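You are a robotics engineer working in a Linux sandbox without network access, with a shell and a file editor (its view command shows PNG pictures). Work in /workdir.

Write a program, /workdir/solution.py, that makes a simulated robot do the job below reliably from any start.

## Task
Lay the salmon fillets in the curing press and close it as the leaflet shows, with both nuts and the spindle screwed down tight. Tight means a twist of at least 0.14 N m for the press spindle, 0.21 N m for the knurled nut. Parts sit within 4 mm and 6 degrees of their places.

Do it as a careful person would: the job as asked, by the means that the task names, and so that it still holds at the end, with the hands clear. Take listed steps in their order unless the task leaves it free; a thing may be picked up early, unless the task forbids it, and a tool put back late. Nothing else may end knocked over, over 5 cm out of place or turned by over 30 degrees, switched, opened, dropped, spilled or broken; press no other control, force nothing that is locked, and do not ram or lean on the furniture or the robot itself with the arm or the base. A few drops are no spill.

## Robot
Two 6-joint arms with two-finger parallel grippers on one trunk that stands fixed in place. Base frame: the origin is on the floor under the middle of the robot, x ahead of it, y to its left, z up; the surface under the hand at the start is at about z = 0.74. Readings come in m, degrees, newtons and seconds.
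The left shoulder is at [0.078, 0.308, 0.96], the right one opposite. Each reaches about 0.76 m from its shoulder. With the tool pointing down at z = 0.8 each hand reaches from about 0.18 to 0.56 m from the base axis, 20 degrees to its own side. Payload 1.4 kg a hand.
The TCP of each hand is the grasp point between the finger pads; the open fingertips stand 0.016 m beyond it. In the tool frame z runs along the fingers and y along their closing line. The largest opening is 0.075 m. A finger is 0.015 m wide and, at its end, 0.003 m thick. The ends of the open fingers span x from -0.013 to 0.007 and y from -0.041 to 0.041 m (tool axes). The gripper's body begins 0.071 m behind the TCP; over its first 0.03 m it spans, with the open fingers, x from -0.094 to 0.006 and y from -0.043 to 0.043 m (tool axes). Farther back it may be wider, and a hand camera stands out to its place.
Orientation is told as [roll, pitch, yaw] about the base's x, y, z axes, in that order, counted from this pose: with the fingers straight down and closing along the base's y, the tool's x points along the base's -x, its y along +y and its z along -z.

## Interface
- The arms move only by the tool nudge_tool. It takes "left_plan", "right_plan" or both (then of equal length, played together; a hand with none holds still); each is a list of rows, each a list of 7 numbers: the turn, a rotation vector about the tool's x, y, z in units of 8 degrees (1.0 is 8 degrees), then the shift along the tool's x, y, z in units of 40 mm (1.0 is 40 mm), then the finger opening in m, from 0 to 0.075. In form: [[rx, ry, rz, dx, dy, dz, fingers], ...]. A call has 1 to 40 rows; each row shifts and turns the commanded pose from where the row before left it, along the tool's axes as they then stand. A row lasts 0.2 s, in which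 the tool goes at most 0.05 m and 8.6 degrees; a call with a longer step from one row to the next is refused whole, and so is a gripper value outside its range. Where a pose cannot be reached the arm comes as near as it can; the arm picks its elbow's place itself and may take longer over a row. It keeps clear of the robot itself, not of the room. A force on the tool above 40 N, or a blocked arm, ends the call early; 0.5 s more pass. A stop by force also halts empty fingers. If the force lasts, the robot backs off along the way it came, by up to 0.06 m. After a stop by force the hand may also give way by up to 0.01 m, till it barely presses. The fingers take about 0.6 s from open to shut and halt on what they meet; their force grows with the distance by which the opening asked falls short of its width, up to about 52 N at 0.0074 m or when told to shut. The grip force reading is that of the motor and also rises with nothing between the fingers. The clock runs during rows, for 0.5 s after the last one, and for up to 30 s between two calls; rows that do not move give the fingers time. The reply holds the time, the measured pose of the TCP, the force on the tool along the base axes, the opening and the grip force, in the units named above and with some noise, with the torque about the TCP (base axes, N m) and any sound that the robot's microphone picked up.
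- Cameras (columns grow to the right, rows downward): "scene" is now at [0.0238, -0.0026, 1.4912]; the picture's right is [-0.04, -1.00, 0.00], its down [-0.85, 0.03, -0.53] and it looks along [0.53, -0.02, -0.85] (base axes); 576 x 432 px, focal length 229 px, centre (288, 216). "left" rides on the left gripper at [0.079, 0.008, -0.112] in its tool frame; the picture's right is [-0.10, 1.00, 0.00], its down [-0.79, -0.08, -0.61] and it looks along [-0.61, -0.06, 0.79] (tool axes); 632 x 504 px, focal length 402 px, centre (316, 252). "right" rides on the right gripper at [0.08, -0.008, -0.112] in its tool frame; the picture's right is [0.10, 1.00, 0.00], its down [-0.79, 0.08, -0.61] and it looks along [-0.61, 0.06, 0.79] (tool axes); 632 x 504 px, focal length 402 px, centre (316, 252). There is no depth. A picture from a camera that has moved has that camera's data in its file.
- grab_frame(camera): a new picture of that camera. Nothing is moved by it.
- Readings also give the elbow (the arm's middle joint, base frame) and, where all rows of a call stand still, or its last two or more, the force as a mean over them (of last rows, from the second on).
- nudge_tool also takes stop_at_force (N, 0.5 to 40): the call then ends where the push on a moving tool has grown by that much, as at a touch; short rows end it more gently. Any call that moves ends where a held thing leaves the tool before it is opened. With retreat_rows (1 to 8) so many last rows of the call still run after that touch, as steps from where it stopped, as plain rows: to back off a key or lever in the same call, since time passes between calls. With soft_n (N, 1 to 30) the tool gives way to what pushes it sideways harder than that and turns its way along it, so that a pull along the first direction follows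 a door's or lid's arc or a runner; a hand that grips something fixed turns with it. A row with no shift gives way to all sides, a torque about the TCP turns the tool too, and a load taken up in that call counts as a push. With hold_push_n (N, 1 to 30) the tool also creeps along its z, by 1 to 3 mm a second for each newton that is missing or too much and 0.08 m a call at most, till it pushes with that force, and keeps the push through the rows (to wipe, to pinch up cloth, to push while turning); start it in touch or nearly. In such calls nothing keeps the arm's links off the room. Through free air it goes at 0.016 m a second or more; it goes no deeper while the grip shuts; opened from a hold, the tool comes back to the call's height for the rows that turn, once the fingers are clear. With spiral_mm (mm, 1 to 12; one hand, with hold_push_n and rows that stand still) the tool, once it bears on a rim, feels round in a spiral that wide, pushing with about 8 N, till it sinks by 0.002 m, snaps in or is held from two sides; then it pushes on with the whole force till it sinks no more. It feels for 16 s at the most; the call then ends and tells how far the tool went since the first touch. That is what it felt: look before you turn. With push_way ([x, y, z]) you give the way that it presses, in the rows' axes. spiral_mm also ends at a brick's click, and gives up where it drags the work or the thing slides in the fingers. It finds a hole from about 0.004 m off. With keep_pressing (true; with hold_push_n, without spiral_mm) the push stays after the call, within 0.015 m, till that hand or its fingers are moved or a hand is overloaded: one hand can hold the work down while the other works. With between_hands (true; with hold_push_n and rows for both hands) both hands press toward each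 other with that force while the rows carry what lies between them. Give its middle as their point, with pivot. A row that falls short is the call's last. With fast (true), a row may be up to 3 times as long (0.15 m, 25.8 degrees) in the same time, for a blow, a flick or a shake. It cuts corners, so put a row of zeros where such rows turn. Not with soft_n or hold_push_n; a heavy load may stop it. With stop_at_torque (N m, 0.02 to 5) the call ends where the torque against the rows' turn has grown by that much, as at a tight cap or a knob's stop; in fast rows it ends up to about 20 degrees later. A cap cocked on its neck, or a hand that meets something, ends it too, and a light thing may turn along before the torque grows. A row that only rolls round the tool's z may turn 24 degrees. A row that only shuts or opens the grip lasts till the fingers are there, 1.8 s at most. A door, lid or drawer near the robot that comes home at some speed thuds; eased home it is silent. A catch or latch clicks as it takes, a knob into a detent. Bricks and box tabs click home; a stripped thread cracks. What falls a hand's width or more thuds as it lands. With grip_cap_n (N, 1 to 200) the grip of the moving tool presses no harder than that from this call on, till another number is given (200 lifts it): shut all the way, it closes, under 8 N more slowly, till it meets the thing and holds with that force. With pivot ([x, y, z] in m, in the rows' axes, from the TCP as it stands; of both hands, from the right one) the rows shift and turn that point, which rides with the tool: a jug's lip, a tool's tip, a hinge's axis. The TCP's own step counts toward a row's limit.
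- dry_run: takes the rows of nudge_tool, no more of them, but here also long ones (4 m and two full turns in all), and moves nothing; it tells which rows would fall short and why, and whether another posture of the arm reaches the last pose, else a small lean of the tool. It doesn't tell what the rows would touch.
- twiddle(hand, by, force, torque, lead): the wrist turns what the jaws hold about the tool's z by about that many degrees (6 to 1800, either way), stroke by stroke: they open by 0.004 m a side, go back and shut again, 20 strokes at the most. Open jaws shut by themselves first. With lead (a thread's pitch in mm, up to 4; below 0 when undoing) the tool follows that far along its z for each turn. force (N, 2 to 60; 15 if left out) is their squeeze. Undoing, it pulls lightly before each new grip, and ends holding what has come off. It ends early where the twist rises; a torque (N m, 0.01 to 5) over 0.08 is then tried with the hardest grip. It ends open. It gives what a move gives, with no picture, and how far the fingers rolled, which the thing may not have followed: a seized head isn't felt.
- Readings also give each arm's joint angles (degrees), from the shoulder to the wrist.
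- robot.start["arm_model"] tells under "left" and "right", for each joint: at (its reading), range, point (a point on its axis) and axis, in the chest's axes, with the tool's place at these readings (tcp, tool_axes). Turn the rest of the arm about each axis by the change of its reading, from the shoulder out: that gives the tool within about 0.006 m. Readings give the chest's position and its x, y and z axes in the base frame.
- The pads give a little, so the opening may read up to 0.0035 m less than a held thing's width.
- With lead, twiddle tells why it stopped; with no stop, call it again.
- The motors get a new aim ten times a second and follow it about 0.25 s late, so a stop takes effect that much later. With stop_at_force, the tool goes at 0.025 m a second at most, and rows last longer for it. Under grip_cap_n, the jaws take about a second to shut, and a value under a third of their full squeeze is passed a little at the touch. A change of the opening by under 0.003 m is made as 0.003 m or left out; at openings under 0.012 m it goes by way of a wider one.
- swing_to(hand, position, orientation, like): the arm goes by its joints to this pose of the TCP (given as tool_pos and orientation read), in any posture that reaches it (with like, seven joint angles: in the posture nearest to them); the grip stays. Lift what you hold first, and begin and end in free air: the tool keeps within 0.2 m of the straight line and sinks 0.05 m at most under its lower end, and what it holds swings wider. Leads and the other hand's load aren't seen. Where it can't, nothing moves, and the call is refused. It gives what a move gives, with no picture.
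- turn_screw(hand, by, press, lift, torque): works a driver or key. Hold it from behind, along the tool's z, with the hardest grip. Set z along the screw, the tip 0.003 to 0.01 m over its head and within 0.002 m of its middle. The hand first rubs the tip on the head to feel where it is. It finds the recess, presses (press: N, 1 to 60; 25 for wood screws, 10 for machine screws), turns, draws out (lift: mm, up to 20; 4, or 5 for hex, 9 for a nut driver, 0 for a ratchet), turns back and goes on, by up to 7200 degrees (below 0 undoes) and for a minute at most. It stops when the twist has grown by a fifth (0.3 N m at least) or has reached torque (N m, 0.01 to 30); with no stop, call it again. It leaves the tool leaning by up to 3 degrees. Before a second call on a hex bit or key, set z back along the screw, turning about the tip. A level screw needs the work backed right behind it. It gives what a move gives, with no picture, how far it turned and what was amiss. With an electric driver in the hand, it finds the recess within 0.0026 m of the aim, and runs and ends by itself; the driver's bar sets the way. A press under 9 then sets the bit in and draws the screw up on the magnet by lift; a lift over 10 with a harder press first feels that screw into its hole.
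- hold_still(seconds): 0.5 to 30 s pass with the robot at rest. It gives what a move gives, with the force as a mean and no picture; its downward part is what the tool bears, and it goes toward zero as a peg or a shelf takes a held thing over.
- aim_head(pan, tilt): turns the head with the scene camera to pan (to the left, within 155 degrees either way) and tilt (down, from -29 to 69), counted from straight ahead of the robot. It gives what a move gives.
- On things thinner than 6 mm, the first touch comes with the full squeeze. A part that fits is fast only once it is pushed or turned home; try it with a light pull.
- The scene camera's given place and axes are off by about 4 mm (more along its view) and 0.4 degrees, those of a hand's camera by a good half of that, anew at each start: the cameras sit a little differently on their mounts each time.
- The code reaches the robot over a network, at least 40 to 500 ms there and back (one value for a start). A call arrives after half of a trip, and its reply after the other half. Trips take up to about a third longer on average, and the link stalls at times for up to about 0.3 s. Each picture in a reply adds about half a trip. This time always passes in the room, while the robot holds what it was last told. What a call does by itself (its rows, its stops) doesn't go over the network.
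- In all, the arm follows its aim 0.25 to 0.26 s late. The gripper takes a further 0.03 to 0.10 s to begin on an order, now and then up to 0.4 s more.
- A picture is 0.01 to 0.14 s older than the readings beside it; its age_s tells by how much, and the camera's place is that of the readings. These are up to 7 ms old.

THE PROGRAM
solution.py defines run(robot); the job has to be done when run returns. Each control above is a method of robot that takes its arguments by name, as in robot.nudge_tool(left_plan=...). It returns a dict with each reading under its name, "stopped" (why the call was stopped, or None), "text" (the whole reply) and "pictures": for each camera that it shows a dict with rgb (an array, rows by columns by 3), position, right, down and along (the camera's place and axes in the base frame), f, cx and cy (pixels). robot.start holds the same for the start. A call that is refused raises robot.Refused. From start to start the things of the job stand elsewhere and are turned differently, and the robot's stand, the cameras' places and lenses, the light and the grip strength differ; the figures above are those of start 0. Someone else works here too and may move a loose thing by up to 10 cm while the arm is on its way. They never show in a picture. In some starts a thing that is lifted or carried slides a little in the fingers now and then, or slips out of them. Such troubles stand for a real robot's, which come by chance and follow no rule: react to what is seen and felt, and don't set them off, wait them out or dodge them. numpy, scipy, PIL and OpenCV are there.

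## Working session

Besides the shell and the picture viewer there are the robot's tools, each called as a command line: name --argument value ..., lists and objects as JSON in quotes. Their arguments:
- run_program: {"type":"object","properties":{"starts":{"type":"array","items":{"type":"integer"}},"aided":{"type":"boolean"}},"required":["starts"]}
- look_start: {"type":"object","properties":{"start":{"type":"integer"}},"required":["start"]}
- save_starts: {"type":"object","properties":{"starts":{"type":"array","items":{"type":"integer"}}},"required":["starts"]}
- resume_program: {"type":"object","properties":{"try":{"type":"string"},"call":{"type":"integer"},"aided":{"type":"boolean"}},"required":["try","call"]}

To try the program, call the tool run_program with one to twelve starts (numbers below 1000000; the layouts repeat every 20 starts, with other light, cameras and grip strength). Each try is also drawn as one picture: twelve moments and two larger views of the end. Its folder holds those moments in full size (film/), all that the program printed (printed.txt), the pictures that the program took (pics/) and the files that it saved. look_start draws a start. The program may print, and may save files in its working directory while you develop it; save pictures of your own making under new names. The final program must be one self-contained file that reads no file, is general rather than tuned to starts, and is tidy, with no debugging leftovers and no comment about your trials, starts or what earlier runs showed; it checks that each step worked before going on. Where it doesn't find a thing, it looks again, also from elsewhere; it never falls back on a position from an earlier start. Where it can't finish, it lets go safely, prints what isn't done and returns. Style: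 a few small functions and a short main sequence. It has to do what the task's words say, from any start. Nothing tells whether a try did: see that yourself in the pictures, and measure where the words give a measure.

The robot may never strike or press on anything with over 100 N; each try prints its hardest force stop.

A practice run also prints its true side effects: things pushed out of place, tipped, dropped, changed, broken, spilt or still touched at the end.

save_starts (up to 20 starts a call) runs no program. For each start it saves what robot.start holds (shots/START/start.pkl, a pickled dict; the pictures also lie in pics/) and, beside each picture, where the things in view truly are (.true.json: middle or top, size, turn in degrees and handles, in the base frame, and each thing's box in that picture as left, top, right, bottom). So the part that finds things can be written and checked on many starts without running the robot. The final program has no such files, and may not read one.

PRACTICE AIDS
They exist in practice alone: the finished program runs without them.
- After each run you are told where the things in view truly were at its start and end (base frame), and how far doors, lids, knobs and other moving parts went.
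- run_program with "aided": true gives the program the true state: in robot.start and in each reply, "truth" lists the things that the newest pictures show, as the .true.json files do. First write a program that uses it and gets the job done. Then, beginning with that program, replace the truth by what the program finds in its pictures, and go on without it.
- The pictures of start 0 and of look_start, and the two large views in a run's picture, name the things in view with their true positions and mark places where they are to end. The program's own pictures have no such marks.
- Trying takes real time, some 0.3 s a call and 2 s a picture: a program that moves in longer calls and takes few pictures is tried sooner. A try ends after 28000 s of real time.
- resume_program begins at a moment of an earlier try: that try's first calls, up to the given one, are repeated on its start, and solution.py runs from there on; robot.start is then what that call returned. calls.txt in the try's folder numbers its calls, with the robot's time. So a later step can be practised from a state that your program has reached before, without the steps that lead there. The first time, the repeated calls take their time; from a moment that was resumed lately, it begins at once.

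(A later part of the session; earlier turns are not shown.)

```bash
cd /workdir && ls && wc -l src/* && cat build.sh && cat src/a_geom.py src/b_see.py
```

```text
armdata.pkl
armfit.pkl
armfit2.pkl
base.py
body.pkl
build.sh
cal.py
calib.pkl
dev.py
dims.py
e1.py
e2.py
e3.py
e4.py
ed.py
errs.py
finger.pkl
hue.pkl
kin.py
lg.sh
lib.py
lk.py
m.sh
main0.py
mock.py
mont.py
mount.pkl
noise.pkl
o1.txt
o2.txt
pics
rec.py
rp.py
runs
shots
slips.py
solution.py
src
src_v1
src_v2
src_v3
src_v4
src_v5
src_v6
src_v7
src_v8
st.sh
start0
t1.py
t10.py
t11.py
t12.py
t13.py
t14.py
t15.py
t16.py
t17.py
t18.py
t19.py
t2.py
t20.py
t21.py
t22.py
t23.py
t24.py
t26.py
t27.py
t28.py
t29.py
t3.py
t30.py
t31.py
t32.py
t33.py
t34.py
t35.py
t36.py
t37.py
t38.py
t39.py
t4.py
t40.py
t41.py
t42.py
t43.npy
t43.py
t44.py
t45.py
t46.py
t47.py
t48.py
t49.py
t5.py
t50.py
t51.py
t52.py
t53.py
t54.py
t55.py
t56.py
t57.py
t58.py
t59.py
t6.py
t60.py
t61.py
t62.py
t63.py
t64.py
t65.py
t66.py
t7.py
t8.py
t9.py
tr.py
track.py
vis.py
x0.py
x1.py
x10.py
x11.py
x12.py
x2.py
x3.py
x4.py
x5.py
x6.py
x7.py
x8.py
x9.py
  244 src/a_geom.py
  255 src/b_see.py
  131 src/c_arm.py
  221 src/d_world.py
  154 src/e_move.py
  347 src/f_plan.py
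  166 src/g_cell.py
  231 src/h_skill.py
  105 src/i_screw.py
  111 src/m_main.py
 1965 total
#!/bin/bash
# build.sh [experiment.py]: dev build; with "final" the plain program
cd /workdir
if [ "$1" = final ]; then cat src/*.py > solution.py; else (echo "import os; os.environ['OMP_NUM_THREADS']=os.environ['OPENBLAS_NUM_THREADS']='1'"; cat src/*.py dev.py $1) > solution.py; fi
python3 -c "import ast;ast.parse(open('solution.py').read())" && wc -l solution.py
"""Packs the curing press as its leaflet shows and screws it down.

Every part has a small solid model. Its outline is fitted in the pictures, and one Kalman filter keeps the
parts' poses together with the arms' own errors. Grips and paths are chosen by reach and clearance.
Poses are 4x4 matrices in the base frame, lengths are metres (mm in the tables) and angles degrees.
"""
import collections
import contextlib
import copy
import functools
import itertools

import cv2
import numpy as np
from numpy.linalg import inv, norm, solve
from scipy.spatial import KDTree
from scipy.spatial.transform import Rotation

TABLE = .74
UP = np.array([0, 0, 1.])
DOWNWARD = np.diag([-1., 1., -1., 1.])


class Trouble(Exception):
    """A step did not work."""


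# ---------------------------------------------------------------- poses

def frame(R=np.eye(3), p=(0, 0, 0)):
    T = np.eye(4)
    T[:3, :3], T[:3, 3] = R, p
    return T


def shift(x=0., y=0., z=0.):
    return frame(p=(x, y, z))


def spin(axis, degrees):
    T = np.eye(4)
    i, j = {'x': (1, 2), 'y': (2, 0), 'z': (0, 1)}[axis]
    T[i, i] = T[j, j] = np.cos(np.radians(degrees))
    T[j, i] = np.sin(np.radians(degrees))
    T[i, j] = -T[j, i]
    return T


def twist(x):
    """The pose for a shift x[:3] and a rotation vector x[3:] in radians."""
    return frame(cv2.Rodrigues(np.array(x[3:], float))[0], x[:3])


def untwist(T):
    return np.r_[T[:3, 3], Rotation.from_matrix(T[:3, :3]).as_rotvec()]


def adjoint(T):
    R = T[:3, :3]
    return np.block([[R, np.cross(T[:3, 3], R.T).T], [0 * R, R]])


def apply(T, points):
    return np.asarray(points) @ T[:3, :3].T + T[:3, 3]


def heading(v):
    return np.degrees(np.arctan2(v[1], v[0]))


def wrap(degrees, period=360):
    return (degrees + period / 2) % period - period / 2


def lean(T):
    return np.degrees(np.arccos(np.clip(T[2, 2], -1, 1)))


def level(T, z):
    """T set flat at the height z."""
    return shift(T[0, 3], T[1, 3], z) @ spin('z', heading(T[:3, 0]))


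def between(A, B, steps):
    """Even steps from A, left out, to B."""
    x = untwist(inv(A) @ B)
    return [A @ twist(x * i / steps) for i in range(1, steps + 1)]


def hand_pose(p, azimuth, tilt, roll=0.):
    """The tool at p, leaning from straight down by tilt toward the azimuth, and rolled about itself."""
    return shift(*p) @ spin('z', azimuth) @ spin('y', -tilt) @ spin('z', roll) @ DOWNWARD


def spread(mm, degrees):
    """Standard deviations of a pose."""
    return np.r_[np.ones(3) * mm / 1000, np.radians(np.ones(3) * degrees)]


# ---------------------------------------------------------------- models of the parts

Piece = collections.namedtuple('Piece', 'size marks rounding')


def slab(a, b, z0, z1, marks, r=0., x=0., y=0., rounding=0.):
    """An a by b prism with corners rounded by r and rims by the rounding. Its marks: s solid, t top rim,
    b bottom rim, v sides, h rim of a hole, o only the outline shows, k six lobes."""
    return Piece(np.array([x, y, a / 2, b / 2, r, z0, z1]) / 1000, marks, rounding / 1000)


def drum(d, z0, z1, marks, x=0., rounding=0., y=0.):
    return slab(d, d, z0, z1, marks, d / 2, x, y, rounding)


def contour(x, y, a, b, r):
    arc = np.linspace(0, np.pi / 2, 8 if r else 1)
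    corners = np.array([[1, 1], [-1, 1], [-1, -1], [1, -1]]) * [a - r, b - r] + [x, y]
    points = np.vstack([c + r * np.c_[np.cos(arc + k * np.pi / 2), np.sin(arc + k * np.pi / 2)]
                        for k, c in enumerate(corners)])
    return points[norm(points - np.roll(points, 1, 0), axis=1) > 1e-6]


def edges_of(size, marks, radius):
    """Rows of point, direction, the two faces' normals, whether it shows only as an outline, and its radius."""
    x, y, a, b, r, z0, z1 = size
    ring = contour(x, y, a - radius, b - radius, r - radius)
    if 'k' in marks:
        angles = np.radians(np.arange(0, 360, 7.5))[:, None]
        ring = np.c_[np.cos(angles), np.sin(angles)] * (a - radius + .0014 * np.cos(6 * angles))
    z0, z1 = z0 + radius, z1 - radius
    sides = np.roll(ring, -1, 0) - ring
    normals = np.c_[sides[:, 1], -sides[:, 0], 0 * sides[:, 0]] / norm(sides, axis=1)[:, None]
    lines = []
    for p, side, n, before in zip(ring, sides, normals, np.roll(normals, 1, 0)):
        if 't' in marks or 'h' in marks:
            lines.append((np.r_[p, z1], np.r_[side, 0], UP, UP if 'h' in marks else n, 'o' in marks))
        if 'b' in marks:
            lines.append((np.r_[p, z0], np.r_[side, 0], -UP, n, 'o' in marks))
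        if 'v' in marks:
            lines.append((np.r_[p, z0], UP * (z1 - z0), before, n, r > 0))
    return [np.r_[p + d * (i + .5) / count, d / norm(d), n1, n2, smooth, radius]
            for p, d, n1, n2, smooth in lines for count in [max(1, round(norm(d) / .002))] for i in range(count)]


def faces_of(size):
    """The planes that bound a solid, with a sphere round it."""
    x, y, a, b, r, z0, z1 = size
    angles = np.arange(0, 2 * np.pi, np.pi / (10 if r else 2))
    n = np.c_[np.cos(angles), np.sin(angles), 0 * angles]
    offsets = n[:, :2] @ [x, y] + abs(n[:, :2]) @ [a - r, b - r] + r
    return (np.vstack([n, UP, -UP]), np.r_[offsets, z1, -z0],
            np.array([x, y, (z0 + z1) / 2]), norm([a, b, (z1 - z0) / 2]))


def skin_of(size, step):
    """Points on a solid's top, bottom and sides."""
    x, y, a, b, r, z0, z1 = size
    axes = [np.linspace(lo, hi, 2 + int((hi - lo) / step)) for lo, hi in ((-a, a), (-b, b), (z0, z1))]
    points = np.array(list(itertools.product(*axes)))
    points = points[(abs(points[:, 0]) == a) | (abs(points[:, 1]) == b) | np.isin(points[:, 2], (z0, z1))]
    core = np.clip(points[:, :2], [r - a, r - b], [a - r, b - r])
    out = points[:, :2] - core
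    points[:, :2] = core + out * np.minimum(1, r / (norm(out, axis=1, keepdims=True) + 1e-9)) + [x, y]
    return points


class Kind:
    """A sort of part: its colour, its model and how rough that is (mm), the turn after which it looks the
    same (0 if round), and the ways in which it can lie on the table."""

    def __init__(self, name, colour, pieces, period=180, rough=.15, rests=(np.eye(4),)):
        self.name, self.colour, self.period, self.rough, self.rests = name, colour, period, rough, rests
        self.body, self.bears = pieces[0].size, pieces[0].size[2] > .04
        self.edges = np.array([row for piece in pieces for row in edges_of(*piece)])
        self.solids = np.array([piece.size for piece in pieces if 's' in piece.marks])
        self.faces = [faces_of(size) for size in self.solids]
        self.radius = max(norm(centre) + r for _, _, centre, r in self.faces)
        self.skin = np.vstack([skin_of(size, max(.01, self.radius / 15)) for size in self.solids])
        x, y, a, b, r, z0, z1 = self.body
        self.core = np.random.default_rng(0).permutation(
            skin_of((x, y, .9 * a, .9 * b, .9 * r, (z0 + z1) / 2, (z0 + z1) / 2), a / 4))[:80]
        self.box = (self.skin.max(0) + self.skin.min(0)) / 2, np.ptp(self.skin, axis=0) / 2

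    def stances(self):
        """The poses in which it may lie at a spot."""
        step = np.clip(.7 / self.radius, 4, 15)
        return [spin('z', turn) @ rest for rest in self.rests
                for turn in np.arange(0, 360 if lean(rest) else self.period or 1, step)
                if self is not LEAFLET or abs(wrap(turn)) < 15]

    def distance(self, points):
        """Signed distance of points in the part's frame from the part."""
        x, y, a, b, r, z0, z1 = self.solids.T[:, :, None]
        dx, dy = abs(points[:, 0] - x) - a + r, abs(points[:, 1] - y) - b + r
        flat = np.hypot(np.maximum(dx, 0), np.maximum(dy, 0)) + np.minimum(np.maximum(dx, dy), 0) - r
        dz = np.maximum(points[:, 2] - z1, z0 - points[:, 2])
        return (np.hypot(np.maximum(flat, 0), np.maximum(dz, 0)) + np.minimum(np.maximum(flat, dz), 0)).min(0)

    def hides(self, eye, points):
        """Which points the part hides from the eye, all in the part's frame."""
        hidden = np.zeros(len(points), bool)
        length = norm(points - eye, axis=1)
        rays = (points - eye) / length[:, None]
        for normals, offsets, centre, radius in self.faces:
            k = np.flatnonzero(norm(centre - eye) ** 2 - (rays @ (centre - eye)) ** 2 < radius ** 2)
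            slope = rays[k] @ normals.T + 1e-12
            t = (offsets - .0003 - normals @ eye) / slope
            enter, leave = np.where(slope < 0, t, 0).max(1), np.where(slope > 0, t, 9).min(1)
            hidden[k] |= enter < np.minimum(leave, length[k] - .0005)
        return hidden


ENDS = (-1, 1)
STUD_X = 118
BASE = Kind('press base', 'wood', [
    slab(280, 150, 3.6, 24, 'stbv', 2.4, rounding=2.4),
    *(drum(17.9, 24, 128.2, 'stbv', s * STUD_X) for s in ENDS),
    *(drum(7.7, 128.2, 163, 'sv', s * STUD_X) for s in ENDS),
    *(drum(7.3, 24, 28, 'sbv', s * x, y=y) for s in ENDS for x, y in ((97.4, 0), (60, 64.5), (60, -64.5)))])
DISH = Kind('curing dish', 'blue', [
    slab(184, 118, 5, 35.5, 'tv', 10), slab(180, 113.2, 0, 35.6, 'h', 8.3), slab(180, 114, 0, 4, 's', 9),
    *(slab(170, 2.4, 2, 35.5, 's', y=s * 57.5) for s in ENDS),
    *(slab(2.4, 104, 2, 35.5, 's', x=s * 90.5) for s in ENDS)], rough=.6)
RACK = Kind('drain rack', 'white', [
    slab(172.2, 106.3, 0, 8.3, 'st'), *(slab(5, 79.4, 0, 8.3, 'h', x=16 * i) for i in range(-4, 5)),
    *(slab(3, 32, 8.3, 58, 'stv', x=s * 84) for s in ENDS)])
SACHET = Kind('juniper sachet', 'linen', [slab(70, 22.3, -.3, 18.3, 'stbvo', 7.8, rounding=7.8)], rough=.4)
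FILLET = Kind('salmon fillet', 'salmon', [
    slab(93, 47.2, 0, 26.8, 'stvo', 7.9, rounding=2.8), slab(94, 48.3, .9, 26, 'bo', 8.2, rounding=1.6)], rough=.7)
LEMON = Kind('lemon slice', 'yellow', [drum(41.7, .3, 9.7, 'stbv')], 0, .25)
CUCUMBER = Kind('cucumber slice', 'green', [drum(40.9, .3, 9.8, 'stbv')], 0, .25)
PLATE = Kind('press plate', 'white', [slab(156, 103.8, .6, 7.4, 'stbv'), drum(27, 7.4, 25.9, 'stbv')])
CAP = Kind('thrust cap', 'steel', [drum(37.3, .2, 14.1, 'stbv')], 0)
BEAM = Kind('press beam', 'wood', [
    slab(272, 38.1, .4, 20, 'stbv'), drum(12.5, 0, 20, 'h'), *(drum(9, 0, 20, 'h', s * STUD_X) for s in ENDS)])
COLLAR = Kind('collar', 'red', [drum(27.7, 1, 8.9, 'stbv'), drum(8.8, 0, 8.9, 'h')], 0, .25)
NUT = Kind('knurled nut', 'brass', [drum(29.6, 5.1, 16.1, 'stbv'), drum(8.1, 0, 16.1, 'h'), drum(16, 0, 5, 's')], 0)
LYING = shift(-.06, 0, .0058) @ spin('y', 74)
SPINDLE = Kind('press spindle', 'black', [
    drum(44.9, 59.3, 74, 'stbvok', rounding=2.3), drum(22, 50.1, 59.3, 'sbvo'), drum(11.5, -1, 50.1, 'sbvo', rounding=1.8)],
    60, .4, (LYING, np.eye(4)))
BLOCK = Kind('spindle block', 'wood', [slab(60, 60, 0, 33.8, 'stbv'), drum(13.3, 0, 33.8, 'h')], 90, .3)
BOARD = Kind('cutting board', 'blue salmon yellow green', [slab(260, 125, 0, 8, 'st', 3)], rough=1.2)
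LEAFLET = Kind('leaflet', 'white', [slab(297, 420, -4, 0, 'st', x=148.5)], 360, 6, (shift(z=.004) @ spin('y', -60),))


# ---------------------------------------------------------------- what is believed, and how surely

class Belief:
    """The joint covariance of everything that is estimated. Each node corrects itself by a slice of the state."""

    def __init__(self):
        self.nodes, self.cov = [], np.zeros((0, 0))

    def add(self, node, sigma):
        node.at = np.arange(len(sigma)) + len(self.cov)
        self.cov = np.pad(self.cov, (0, len(sigma)))
        self.nodes.append(node)
        self.loosen(node.at, sigma)

    def loosen(self, at, sigma, keep=0.):
        """Keeps only a share of what is known about these states."""
        self.cov[at] *= keep
        self.cov[:, at] *= keep
        self.cov[at, at] += (1 - keep ** 2) * np.square(sigma)

    def reset(self, node, sigma, axes=np.eye(3)):
        """Forgets what was known of a pose; its doubt is now sigma along these axes."""
        self.loosen(node.at, np.zeros(6))
        A = adjoint(frame(axes))
        self.cov[np.ix_(node.at, node.at)] = A @ np.diag(sigma ** 2) @ A.T

    def widen(self, node, sigma):
        self.cov[node.at, node.at] += sigma ** 2

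    def fuse(self, H, info, evidence):
        gain = self.cov @ H.T @ inv(np.eye(6) + info @ H @ self.cov @ H.T)
        step = gain @ evidence
        for node in self.nodes:
            node.correct(step[node.at])
        self.cov -= gain @ info @ H @ self.cov
        self.cov = (self.cov + self.cov.T) / 2


class Thing:
    """A part. Its place counts from its carrier: the hand that holds it, or the base once it is in the press."""

    def __init__(self, kind, place=shift(z=-1)):
        self.kind, self.place, self.carrier = kind, place, None

    @property
    def held(self):
        return isinstance(self.carrier, Chain)

    @property
    def pose(self):
        return self.carrier.pose @ self.place if self.carrier else self.place

    def sensitivity(self):
        return adjoint(self.pose)

    def correct(self, step):
        self.place = self.place @ twist(step)


class Head:
    """The scene camera."""
    SIGMA = spread((4, 4, 7), .4)

    def __init__(self, belief):
        self.name, self.error, self.told, self.white = 'scene', np.zeros(6), np.eye(4), None
        belief.add(self, self.SIGMA)

    @property
    def camera(self):
        return self.told @ twist(self.error)

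    def take_place(self, told):
        self.told = told

    def sensitivity(self):
        return adjoint(self.camera)

    def correct(self, step):
        self.error += step


# ---------------------------------------------------------------- pictures

# The share of an outline that lies on edges, the error of its pose, and what the picture tells of that error.
Fit = collections.namedtuple('Fit', 'share error info evidence')


def crowd(pixels):
    """How closely points lie together in a picture."""
    return np.exp(-(KDTree(pixels).query(pixels, 8)[0] / 5) ** 2).sum()


class Sight:
    """What the camera of an arm or of the head has in view."""

    def __init__(self, picture, owner):
        self.owner, self.f, self.centre = owner, picture['f'], np.array([picture['cx'], picture['cy']]) - .5
        self.free = np.pad(np.ones(np.array(picture['rgb'].shape[:2]) - 6, np.uint8), 3)

    def pixels(self, points):
        """Where points in the camera's frame show."""
        return points[..., :2] / np.maximum(points[..., 2:], .01) * self.f + self.centre

    def project(self, points):
        """Where points of the room show."""
        return self.pixels(apply(inv(self.owner.camera), points))

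    def sample(self, image, pixels):
        x, y = (np.clip(np.round(pixels[..., i]).astype(int), 0, image.shape[1 - i] - 1) for i in (0, 1))
        return image[y, x]

    def cover(self, points):
        """Masks a convex body, given in the camera's frame."""
        hull = cv2.convexHull(np.round(self.pixels(points)).astype(np.int32))
        cv2.fillConvexPoly(self.free, hull, 0)
        cv2.polylines(self.free, [hull], True, 0, 6)

    def visible(self, points, things):
        """Which points of the room are in plain view."""
        camera = self.owner.camera
        local = apply(inv(camera), points)
        k = np.flatnonzero((local[:, 2] > .03) & (self.sample(self.free, self.pixels(local)) > 0))
        for thing in things:
            if len(k):
                back = inv(thing.pose)
                k = k[~thing.kind.hides(apply(back, camera[:3, 3]), apply(back, points[k]))]
        return k

    def outline(self, thing, things):
        """The thing's edge points in view and their directions, in its own frame."""
        pose, rows = thing.pose, thing.kind.edges
        C = inv(self.owner.camera) @ pose
        points, along, n1, n2 = (rows[:, i:i + 3] for i in (0, 3, 6, 9))
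        rays = inv(C)[:3, 3] - points
        first, second = (rays * n1).sum(1) > 0, (rays * n2).sum(1) > 0
        out = np.where((first == second)[:, None], n1 + n2, np.cross(along, rays))
        out *= (np.sign((out * (n1 + n2)).sum(1)) / (norm(out, axis=1) + 1e-9))[:, None]
        points = points + out * rows[:, 13:]
        k = np.flatnonzero(np.where(rows[:, 12] > 0, first != second, first | second))
        cells = np.round(self.pixels(apply(C, points[k])) / 2.5).astype(int) @ [1, 9999]
        k = k[np.unique(cells, return_index=True)[1]]
        if thing.kind is SPINDLE:
            k = k[~thing.kind.hides(inv(C)[:3, 3], (points + .0042 * out - rays)[k])]
        k = k[self.visible(apply(pose, points[k]), [t for t in things if t is not thing or not rows[0, 12]])]
        return points[k], along[k]

    def trace(self, points, along, C):
        """Pixels, normals, and how the edges move along their normals as the thing shifts and turns."""
        local = apply(C, points)
        pixels = self.pixels(local)
        tangent = self.pixels(local + 1e-4 * along @ C[:3, :3].T) - pixels
        n = tangent[:, ::-1] * [1, -1] / (norm(tangent, axis=1, keepdims=True) + 1e-9)
        g = self.f / local[:, 2:] * np.c_[n, -(n * local[:, :2]).sum(1) / local[:, 2]] @ C[:3, :3]
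        return pixels, n, np.c_[g, np.cross(points, g)]

    def promise(self, thing, things):
        """What a picture from here would tell of the thing's pose."""
        points, along = self.outline(thing, things)
        J = self.trace(points, along, inv(self.owner.camera) @ thing.pose)[2]
        return J.T @ J * self.trust(thing, len(points))

    def trust(self, thing, count):
        """The weight of an outline point. Neighbours err alike, so many of them tell no more than a dozen."""
        blur = thing.kind.rough / 1000 * self.f / norm(thing.pose[:3, 3] - self.owner.camera[:3, 3])
        return 12 / max(count, 40) / (.1 + blur ** 2)


class View(Sight):
    """A picture."""

    def __init__(self, picture, owner):
        super().__init__(picture, owner)
        self.rgb, self.tints = picture['rgb'], None
        U, _, V = np.linalg.svd(np.c_[picture['right'], picture['down'], picture['along']])
        owner.take_place(frame(U @ V, picture['position']))
        smooth = cv2.GaussianBlur(self.rgb.astype(np.float32) + 25, (0, 0), .8)
        grey = smooth.mean(2, keepdims=True)
        self.image = grey + 2 * (smooth - grey)
        gx, gy = (cv2.Sobel(self.image, cv2.CV_32F, *o, scale=.125) / grey for o in ((1, 0), (0, 1)))
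        xx, xy, yy = (gx * gx).mean(2), (gx * gy).mean(2), (gy * gy).mean(2)
        size = np.sqrt(xx + yy) + 1e-6
        self.noise = 1.3 * np.percentile(size * grey[..., 0], 40)
        self.grain = np.dstack([xx - yy, 2 * xy]) / (size * (size + .03))[..., None]

    def blank(self, image, things):
        """The image with the hand and these things wiped out."""
        image = image * self.free
        for thing in things:
            local = apply(inv(self.owner.camera) @ thing.pose, skin_of(thing.kind.body, .02))
            if (local[:, 2] > .03).any():
                cv2.fillConvexPoly(image, cv2.convexHull(self.pixels(local[local[:, 2] > .03]).round().astype(np.int32)), 0)
        return image

    def edges(self, pixels, n, reach):
        """The offset along n to the likeliest edge, and its contrast beyond the picture's noise."""
        d = np.arange(-reach - 1, reach + 1.01, .5)
        line = pixels[:, None] + n[:, None] * d[:, None]
        profile = sum(cv2.remap(self.image, (line + o * n[:, None, ::-1] * [1, -1]).astype(np.float32), None,
                                cv2.INTER_LINEAR, borderMode=cv2.BORDER_REPLICATE) for o in (-1, 0, 1))
        slope = np.sqrt(((profile[:, 2:] - profile[:, :-2]) ** 2).mean(2))
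        peak = (slope[:, 1:-1] >= slope[:, 2:]) & (slope[:, 1:-1] > slope[:, :-2])
        contrast = peak * np.maximum(slope[:, 1:-1] - 3 * self.noise, 0) / profile[:, 2:-2].mean(2)
        i, j = np.arange(len(n)), (np.sqrt(contrast) * np.exp(-(d[2:-2] / reach) ** 2)).argmax(1)
        a, b, c = slope[i, j], slope[i, j + 1], slope[i, j + 2]
        offset = d[j + 2] + .25 * (a - c) / np.minimum(a - 2 * b + c, -1e-9) * peak[i, j]
        return offset, contrast[i, j] * self.sample(self.free, pixels)

    def slide(self, points, along, C, cov, reach):
        """Tries likely poses and shifts in the picture; gives the pixels where the outline lies best on edges."""
        grain = cv2.GaussianBlur(self.grain * self.free[..., None], (0, 0), .8 + reach / 40)
        grain = np.pad(grain, ((reach, reach), (reach, reach), (0, 0)))
        middle = self.pixels(apply(C, points)).mean(0)
        far = np.hypot(*np.ogrid[-reach:reach + 1, -reach:reach + 1]) / reach
        draws = np.random.default_rng(0).multivariate_normal(np.zeros(6), cov, min(reach, 40), check_valid='ignore')
        best = (-np.inf, None)
        for error in [np.zeros(6), *draws]:
            pixels, n, _ = self.trace(points, along, C @ twist(error))
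            pixels += middle - pixels.mean(0)
            k = np.flatnonzero(self.sample(self.free, pixels))[::1 + len(n) // 150]
            score = np.zeros(far.shape)
            for (x, y), (a, b) in zip(np.round(pixels[k]).astype(int), n[k]):
                score += grain[y:y + 2 * reach + 1, x:x + 2 * reach + 1] @ np.float32([a * a - b * b, 2 * a * b])
            score = score / (len(k) + 1) - .06 * far ** 2
            if score.max() > best[0]:
                best = score.max(), pixels + np.unravel_index(score.argmax(), score.shape)[::-1] - reach
        return best[1]

    def refine(self, points, along, C, prior, error, reaches):
        """Draws the outline onto the nearest edges. Lines of it that fall together count only once."""
        for reach in reaches:
            pixels, n, J = self.trace(points, along, C @ twist(error))
            offset, contrast = self.edges(pixels, n, reach)
            weight = np.minimum(contrast / .06, 1) ** 2 / (1 + (offset / (.4 * reach)) ** 2) ** 2
            info = J.T @ (J * weight[:, None])
            evidence = J.T @ (weight * offset) + info @ error
            error = solve(info + prior, evidence)
        alone = min(1, crowd(self.pixels(apply(C, points))) / crowd(pixels))
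        return Fit(alone * np.mean(np.minimum(contrast / .03, 1) ** 2 * (abs(offset) < 1.2)), error, info, evidence)

    def fit(self, points, along, C, cov):
        """Fits an outline whose pose C is off by cov, from where it is and from where it slides to."""
        prior, error = inv(cov), np.zeros(6)
        J = self.trace(points, along, C)[2]
        doubt = np.sqrt(((J @ cov) * J).sum(1).max())
        reaches = (8, 8, 6, 5, 4, 3, 3, 2, 2)[0 if doubt > 8 else 3 if doubt > 3 else 5:]
        fits = [self.refine(points, along, C, prior, error, reaches)]
        if doubt > 1.2 and fits[0].share < .93:
            goal = self.slide(points, along, C, cov, int(min(3 * doubt + 2, 90)))
            for _ in range(3):
                pixels, n, J = self.trace(points, along, C @ twist(error))
                error = error + solve(J.T @ J + prior, J.T @ ((goal - pixels) * n).sum(1) - prior @ error)
            fits.append(self.refine(points, along, C, prior, error, reaches))
        return max(fits, key=lambda fit: fit.share - .003 * fit.error @ prior @ fit.error)
```

```bash
cd /workdir && cat src/c_arm.py src/d_world.py
```

```text
# ---------------------------------------------------------------- the arms

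JOINT_RANGE = np.array([[-148, -88, 2, -88, 2, -118.], [66, 118, 154, 88, 178, 118.]])
MOUNTS = {'left': twist([.08, .0089, -.1116, -.4961, -.5473, 1.6017]),
          'right': twist([.0798, -.0078, -.1115, -.5331, -.4835, 1.4154])}
OPEN = .075
FINGER_Z = np.array([16, 12, 6, 0, -8, -20, -32, -44, -56, -71.])
FINGER_THICK = np.array([2.75, 3.5, 4.5, 5.6, 6.9, 11.2, 16.3, 21.2, 25.8, 30])
FINGER_BACK = np.array([-3, -7.6, -13.4, -18.5, -25.5, -36.3, -47.5, -58, -72, -92])
HAND = [skin_of(piece.size, 1) for piece in (slab(104, 100, -240, -62, '', x=-44), slab(95, 36, -130, -95, '', x=47))]


def finger(width, side):
    """The four corners of each section of a finger, in the tool's frame."""
    inner = .15 + np.maximum(0, -FINGER_Z) * .065
    corners = ((6.8, FINGER_THICK), (6.8, inner), (FINGER_BACK, inner), (FINGER_BACK, .7 * inner + .3 * FINGER_THICK))
    return np.stack([np.c_[x + 0 * y, side * (y + 500 * width), FINGER_Z] for x, y in corners], 1) / 1000


class Chain:
    """An arm's kinematics, with the errors between what its motors read and where its hand is:
    joint offsets, sag under its weight, a shift and turn of the whole arm, and a rest that fades as it moves."""
    REST = spread(.7, .17)
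    SIGMA = np.r_[np.radians([.7, .7, .7, 3, 3, 3]), np.radians([.1, .15, .7, 1]), spread(9, .6), REST]

    def __init__(self, name, belief):
        belief.add(self, self.SIGMA)
        self.belief, self.name, self.side, self.white = belief, name, 1 if name == 'left' else -1, None
        self.error, self.mount = np.zeros(len(self.SIGMA)), MOUNTS[name]
        self.shoulder = np.array([.06, .3 * self.side, .96])
        self.q, self.width = np.zeros(6), OPEN

    def links(self, q):
        s = self.side
        steps = (shift(*self.shoulder) @ spin('z', -s * q[0]), shift(.02) @ spin('y', q[1]),
                 shift(z=.264) @ spin('y', q[2] - 90), shift(.245, 0, .06) @ spin('y', q[3] - 90),
                 shift(z=-.074) @ spin('x', s * (q[4] - 90)), spin('z', s * q[5]), shift(-.044, 0, -.1663) @ DOWNWARD)
        return np.array(list(itertools.accumulate(steps, np.matmul)))

    def axes(self, links):
        """Each joint's motion as a twist about the origin, in columns."""
        a = links[range(6), :3, [2, 1, 1, 1, 0, 2]] * np.array([-1, 1, 1, 1, 1, 1])[:, None]
        a[[0, 4, 5]] *= self.side
        return np.c_[np.cross(links[:6, :3, 3], a), a].T

    def solve(self, T):
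        """The joint angles that read as T, and the reach to spare."""
        wrist = apply(T, [-.044, 0, -.1663]) - self.shoulder
        azimuth = heading(wrist)
        M = spin('z', -azimuth) @ T @ DOWNWARD
        pitch, yaw, roll = np.arctan2(M[0, 2], M[2, 2]), -np.arcsin(M[1, 2]), np.arctan2(M[1, 0], M[1, 1])
        out, up = norm(wrist[:2]) - .02 + .074 * np.sin(pitch), wrist[2] + .074 * np.cos(pitch)
        upper, fore, span = .264, np.hypot(.245, .06), np.hypot(out, up)
        bend = np.arccos(np.clip((span ** 2 - upper ** 2 - fore ** 2) / (2 * upper * fore), -1, 1))
        q1 = np.arctan2(out, up) - np.arctan2(fore * np.sin(bend), upper + fore * np.cos(bend))
        q2 = bend + np.arctan2(.06, .245)
        q = np.degrees([0, q1, q2, pitch + np.pi - q1 - q2, np.pi / 2 + self.side * yaw, self.side * roll])
        q[0] = -self.side * azimuth
        return q, upper + fore - span

    def weight(self, q):
        """The torque of the arm's weight on the shoulder, elbow and first two wrist joints."""
        links = self.links(q)
        p = links[:, :3, 3]
        centres = np.array([(p[1] + p[2]) / 2, (p[2] + p[3]) / 2, (p[3] + p[4]) / 2, p[4] * .55 + p[6] * .45])
        forces = np.outer([1.3, 1, .45, 1.1], -9.8 * UP)
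        loads = np.cumsum(np.c_[forces, np.cross(centres, forces)][::-1], 0)[::-1]
        return (self.axes(links)[:, 1:5].T * loads).sum(1)

    def slack(self, q):
        return np.degrees(self.error[:6] + np.r_[0, self.error[6:10] * self.weight(q), 0])

    def stance(self):
        return shift(*self.shoulder) @ twist(self.error[10:16]) @ shift(*-self.shoulder)

    def true_pose(self, q):
        return self.stance() @ self.links(q + self.slack(q))[6] @ twist(self.error[16:])

    def joints(self, T):
        """The readings at which the tool truly is at T, or None if it cannot get there."""
        q, spare = self.solve(inv(self.stance()) @ T @ twist(-self.error[16:]))
        if spare < .002:
            return None
        q = q - self.slack(q - np.degrees(self.error[:6]))
        return q if q[2] > 22 and (q > JOINT_RANGE[0] + 2).all() and (q < JOINT_RANGE[1] - 2).all() else None

    @property
    def tool(self):
        return self.true_pose(self.q)

    pose = tool

    @property
    def camera(self):
        return self.tool @ self.mount

    def take_place(self, told):
        self.q = self.solve(told @ inv(MOUNTS[self.name]))[0]

    def sensitivity(self):
        axes = self.axes(self.links(self.q + self.slack(self.q)))
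        return np.c_[axes, axes[:, 1:5] * self.weight(self.q), adjoint(shift(*self.shoulder)), adjoint(self.tool)]

    def correct(self, step):
        self.error += step

    def mask_hand(self, view):
        bodies = [np.vstack(pair) for side in ENDS for f in [finger(self.width, side)] for pair in zip(f, f[1:])]
        if view.owner is self:
            half = max(.046, self.width / 2 + .03)
            bodies.append([(.006, side * half, z) for side in ENDS for z in (-.0615, -.13)])
        else:
            bodies += HAND
        for body in bodies:
            points = apply(inv(view.owner.camera) @ self.tool, body)
            if points[:, 2].min() > .015:
                view.cover(points)

    def find_mount(self, view):
        """Where the camera truly sits, from the open fingers in its picture."""
        lines = [line for side in ENDS for f in [finger(OPEN, side)] for line in (f[:-1, 0], f[1:-2, 2], f[0, :2])]
        points = np.array([a + (b - a) * t for line in lines for a, b in zip(line, line[1:]) for t in np.arange(.06, 1, .125)])
        along = np.repeat([(b - a) / norm(b - a) for line in lines for a, b in zip(line, line[1:])], 8, 0)
        C = inv(MOUNTS[self.name])
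        k = view.pixels(apply(C, points))[:, 1] < 365
        A = adjoint(MOUNTS[self.name])
        fit = view.fit(points[k], along[k], C, A @ np.diag(spread(2.2, .1) ** 2) @ A.T)
        self.mount = inv(C @ twist(fit.error))
        return fit.share


# ---------------------------------------------------------------- finding and following the parts

# Mean and spread of log(R/G), log(B/G) and log(G), counted from the table's grey.
COLOURS = {
    'table': ((0, -.01, -.1), (.03, .05, .3)), 'wood': ((.19, -.34, 0), (.05, .09, .35)),
    'blue': ((-.27, .6, -.5), (.15, .25, .5)), 'white': ((.015, -.07, .38), (.04, .05, .16)),
    'salmon': ((.7, -.78, -.35), (.2, .22, .4)), 'yellow': ((.1, -.8, .25), (.06, .25, .22)),
    'green': ((-.14, -.63, .2), (.09, .2, .45)), 'linen': ((.06, -.16, .15), (.04, .05, .17)),
    'red': ((.95, -.1, -.8), (.3, .2, .5)), 'black': ((0, -.05, -1.4), (.1, .12, .45)),
    'brass': ((.3, -1.05, -.35), (.12, .3, .45)), 'steel': ((.05, -.11, -.35), (.04, .07, .3))}
# For outlines that are easily mistaken: shares of their colour, and the factors on the fit that go with these.
CREDITS = {SPINDLE: ((.25, .6), (.4, 1)), FILLET: ((.02, .1), (.4, 1))}
SLOPES = np.array([(s * np.cos(a), s * np.sin(a)) for s in np.arange(0, .45, .03) for a in np.arange(24) * np.pi / 12])


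class World:
    """The parts as far as they are known, and a grid of places on the table."""

    def __init__(self):
        self.belief, self.things, self.rim = Belief(), [], None
        self.grid = np.array([(x, y, TABLE) for x in np.arange(.2, .92, .004) for y in np.arange(-.7, .7, .004)])

    def of(self, kind):
        return [thing for thing in self.things if thing.kind is kind]

    def add(self, kind):
        thing = Thing(kind)
        self.belief.add(thing, np.ones(6))
        return thing

    def forget(self, thing):
        self.things = [other for other in self.things if other is not thing]

    def find_table(self, view):
        """Cuts the grid down to the table's top."""
        grey = view.sample(self.tint(view, 'table'), view.project(self.grid)) > .5
        grey = cv2.erode(grey.reshape(len(np.unique(self.grid[:, 0])), -1).astype(np.uint8), np.ones((3, 3)))
        _, labels, stats, _ = cv2.connectedComponentsWithStats(grey)
        large = 1 + np.flatnonzero(stats[1:, cv2.CC_STAT_AREA] > .1 * stats[1:, cv2.CC_STAT_AREA].max())
        box = cv2.boxPoints(cv2.minAreaRect(cv2.findNonZero(np.isin(labels, large).astype(np.uint8))))
        self.grid = self.grid[cv2.fillConvexPoly(0 * grey, box.round().astype(np.int32), 1).ravel() > 0]
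        self.rim = cv2.convexHull(np.float32(self.grid[:, :2]))

    def ground(self, points, without=None):
        """The height of whatever lies topmost at these places."""
        z = np.full(len(points), TABLE)
        for thing in self.things:
            if thing is not without and not thing.held and thing.kind.bears and lean(thing.pose) < 5:
                local = apply(inv(thing.pose), points)
                for x, y, a, b, _, _, top in thing.kind.solids[thing.kind.solids[:, 2:4].min(1) > .015]:
                    inside = (abs(local[:, 0] - x) < a) & (abs(local[:, 1] - y) < b)
                    z[inside] = np.maximum(z[inside], thing.pose[2, 3] + top)
        return z

    def rested(self, thing, T):
        """The pose that the thing takes when it is let down at T, and whether the ground there is uneven."""
        if lean(T) > 45 or thing.kind.radius > .08:
            return T, False
        foot = apply(level(T, 0), skin_of(thing.kind.body * [1, 1, 1, 1, 1, 0, 0], .003))
        ground = self.ground(foot, thing)
        heights = (ground - SLOPES @ (foot - T[:3, 3])[:, :2].T).max(1)
        best = np.argmin(heights + .002 * norm(SLOPES, axis=1))
        tipped = twist([0, 0, 0, SLOPES[best, 1], -SLOPES[best, 0], 0])
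        return shift(T[0, 3], T[1, 3], heights[best]) @ tipped @ spin('z', heading(T[:3, 0])), np.ptp(ground) > .003

    def lay(self, thing, T, mm, degrees):
        """Takes the thing to be lying at about T."""
        pose, uneven = self.rested(thing, T)
        z, tilt = (1.5, 6) if uneven else (1, 2) if lean(T) > 45 else (.5 if pose[2, 3] > TABLE + .002 else .2, .25)
        self.hand_over(thing, None, pose, spread((mm, mm, z), (tilt, tilt, degrees)))
        if thing.kind is SPINDLE:
            self.belief.cov[thing.at[5], thing.at[5]] = .1

    def hand_over(self, thing, carrier, pose, sigma):
        """The thing is now at this pose, give or take sigma along the room's axes, and moves with the carrier."""
        thing.place, thing.carrier = inv(carrier.pose) @ pose if carrier else pose, carrier
        self.belief.reset(thing, sigma, pose[:3, :3].T)

    def attach(self, thing, arm, site):
        """The thing is now between the fingers, which draw the site to their middle and square it up."""
        held = inv(arm.tool) @ thing.pose @ site
        turn = np.cross(held[:3, 1], [0, 1, 0])
        held = shift(held[0, 3], 0, held[2, 3]) @ twist([0, 0, 0, *turn]) @ frame(held[:3, :3])
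        self.hand_over(thing, arm, arm.tool @ held @ inv(site), spread(.5, .6))
        self.unsettle(thing, 1 + 15 * norm(turn), 1.5)

    def unrest(self, thing, mm, degrees):
        """The covariance of a slide and turn: about the pads if the thing is held, else on its ground."""
        if thing.held:
            A = adjoint(inv(thing.place) @ shift(z=.008))
            sigma = spread((mm, mm / 4, mm), (degrees / 4, degrees, degrees / 4))
        else:
            A, tip = adjoint(frame(thing.pose[:3, :3].T)), .4 * (thing.kind in SITES and thing.pose[2, 3] > TABLE + .002)
            sigma = spread((mm, mm, mm * tip), np.array([tip, tip, 1]) * degrees / max(1, thing.kind.radius / .06))
        return A @ np.diag(sigma ** 2) @ A.T

    def unsettle(self, thing, mm, degrees):
        self.belief.cov[np.ix_(thing.at, thing.at)] += self.unrest(thing, mm, degrees)

    def coupling(self, observer, thing):
        """How the thing's pose, counted from a camera's bearer or from another thing, depends on the state."""
        H = np.zeros((6, len(self.belief.cov)))
        A = adjoint(inv(thing.pose))
        H[:, thing.at] = np.eye(6)
        H[:, observer.at] -= A @ observer.sensitivity()
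        if thing.carrier:
            H[:, thing.carrier.at] += A @ thing.carrier.sensitivity()
        return H

    def tint(self, view, colour):
        """Each pixel's likelihood of having that colour."""
        if view.tints is None:
            shade = np.log(cv2.GaussianBlur(view.rgb, (0, 0), .5).astype(np.float32) + 8)
            shade = shade @ np.float32([[1, 0, 0], [-1, -1, 1], [0, 1, 0]])
            bare = self.grid[::23][(abs(self.grid[::23, :2] - [.56, 0]) < [.24, .45]).all(1)]
            bare = bare[view.visible(bare, self.things)]
            if view.owner.white is None or len(bare) > 250:
                view.owner.white = np.median(view.sample(shade, view.project(bare)), 0)
            odds = {name: (1 + (((shade - view.owner.white - np.float32(mean)) / np.float32(sd)) ** 2).sum(2) / 6) ** -5
                    for name, (mean, sd) in COLOURS.items()}
            total = sum(odds.values()) + .003
            view.tints = {name: p / total for name, p in odds.items()}
        return sum(view.tints[name] for name in colour.split())

    def credit(self, view, thing):
        """A factor on the thing's fit, by how much of its colour the picture has where it should show."""
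        points = apply(thing.pose, thing.kind.core)
        points = points[view.visible(points, [other for other in self.things if other is not thing])]
        if thing.kind not in CREDITS or len(points) < 15:
            return 1
        return np.interp(view.sample(self.tint(view, thing.kind.colour), view.project(points)).mean(), *CREDITS[thing.kind])

    def clashes(self, thing):
        """Whether the thing, as it is believed to lie, would be well inside others."""
        skin = apply(thing.pose, thing.kind.skin)
        depths = [other.kind.distance(apply(inv(other.pose), skin)) for other in self.things
                  if other is not thing and other.kind not in (LEAFLET, BLOCK)]
        return (np.min(depths or [0], 0) < -.003).mean() > .1

    def match(self, view, thing, outline, doubt=0):
        """Fits the thing's outline in the view. Gives how well it fits and the update called for,
        which is no surer than the model is true, least of all along the line of sight."""
        H, C = self.coupling(view.owner, thing), inv(view.owner.camera) @ thing.pose
        fit = view.fit(*outline, C, H @ self.belief.cov @ H.T + np.diag(spread(.1, .05) ** 2) + doubt)
        ray = np.r_[inv(C)[:3, 3] / norm(C[:3, 3]), 0, 0, 0]
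        floor = (thing.kind.rough / 1500) ** 2 * (np.diag(np.repeat([1, thing.kind.radius ** -2], 3)) + 36 * np.outer(ray, ray))
        weight = inv(np.eye(6) / view.trust(thing, len(outline[0])) + fit.info @ floor)
        return fit.share, (H, weight @ fit.info, weight @ fit.evidence)

    def measure(self, view, thing, least=.55):
        """Updates the belief from the thing's outline. Gives how well that fits, or None if it is hidden.
        The thing is taken to have slid only where that fits clearly better."""
        outline = view.outline(thing, self.things)
        count, slid = len(outline[0]), (0, 0)
        if count < 10:
            return None
        share, update = self.match(view, thing, outline)
        slides = {(3, 6): True, (7, 18): thing.held or thing.kind is BASE, (20, 8): thing.kind is BEAM,
                  (10, 40): thing.held and share < .5, (25, 40): thing.kind is BASE and share < .45}
        for slide in (slide for slide, likely in slides.items() if likely and count > 40):
            needed = max(share + .03 + thing.kind.rough / 8 + 1 / count ** .5, .62)
            if needed < .95 and (other := self.match(view, thing, outline, self.unrest(thing, *slide)))[0] > needed:
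                (share, update), slid = other, slide
        share *= self.credit(view, thing)
        if share > least:
            self.unsettle(thing, *slid)
            self.belief.fuse(*update)
        return share

    def review(self, view):
        """Measures the things in view, the plainest first. Gives how well each fits."""
        counts = {thing: len(view.outline(thing, self.things)[0]) / thing.kind.rough ** .5 for thing in self.things}
        shares = {thing: self.measure(view, thing) for thing in sorted(counts, key=counts.get)[::-1] if counts[thing]}
        return {thing: share for thing, share in shares.items() if share is not None}

    def places(self, view, thing, near):
        """Poses at which the picture has the thing's colour and not round it, best first."""
        kind = thing.kind
        grid = self.grid if near is None else self.grid[norm(self.grid[:, :2] - near[:2], axis=1) < .14]
        grid = np.c_[grid[:, :2], self.ground(grid, thing)][::1 + 2 * (kind.radius > .08)]
        tint = view.blank(self.tint(view, kind.colour), [
            t for t in self.things if t is not thing and (t.kind.colour in kind.colour or t.kind is LEAFLET)])
        x, y, a, b, r, z0, z1 = kind.body
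        z, gap = (z0 + z1) / 2, .005 + .4 * (z1 - z0)
        ring = skin_of((x, y, a + gap, b + gap, r + gap, z, z), a / 3)
        ring = np.unique(ring[kind.distance(ring) > .9 * gap], axis=0)
        found, stances = [], kind.stances()
        for T in stances:
            def seen(spots, points):
                return view.sample(tint, view.project(spots[:, None] + apply(T, points))).mean(1)
            spots = grid[seen(grid, kind.core[:6]) > .15]
            score = seen(spots, kind.core) - seen(spots, ring)
            for _ in range(1 + 6 // len(stances)):
                if score.max(initial=0) > .12:
                    spot = spots[score.argmax()]
                    found.append((score.max(), shift(*spot) @ T))
                    score[norm(spots - spot, axis=1) < .012] = 0
        found.sort(key=lambda item: -item[0])
        return [item for item in found if item[0] > .5 * found[0][0]][:26 if kind is SPINDLE else 7]

    def find(self, view, thing, near=None):
        """Searches the picture for the thing, anywhere or near a place."""
        before, trials = (thing.place, self.belief.cov.copy()), []
        least = .4 if isinstance(view.owner, Head) else .68
        for score, T in self.places(view, thing, near):
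            self.lay(thing, T, 4, 5)
            outline = view.outline(thing, self.things)
            share, update = self.match(view, thing, outline) if len(outline[0]) >= 10 else (0, None)
            if share > least and score + 1.5 * share > 1.2 and not (thing.kind is SPINDLE and self.clashes(thing)):
                trials.append(((score + 1.5 * share - 1) * len(outline[0]) ** .5, T, update))
        if not trials:
            thing.place, self.belief.cov = before
            return False
        _, T, update = max(trials, key=lambda trial: trial[0])
        self.lay(thing, T, 30, 10)
        self.belief.fuse(*update)
        self.unsettle(thing, 700 * norm(T[:3, 3] - view.owner.camera[:3, 3]) / view.f, 2)
        self.things += [thing] * (thing not in self.things)
        return True
```

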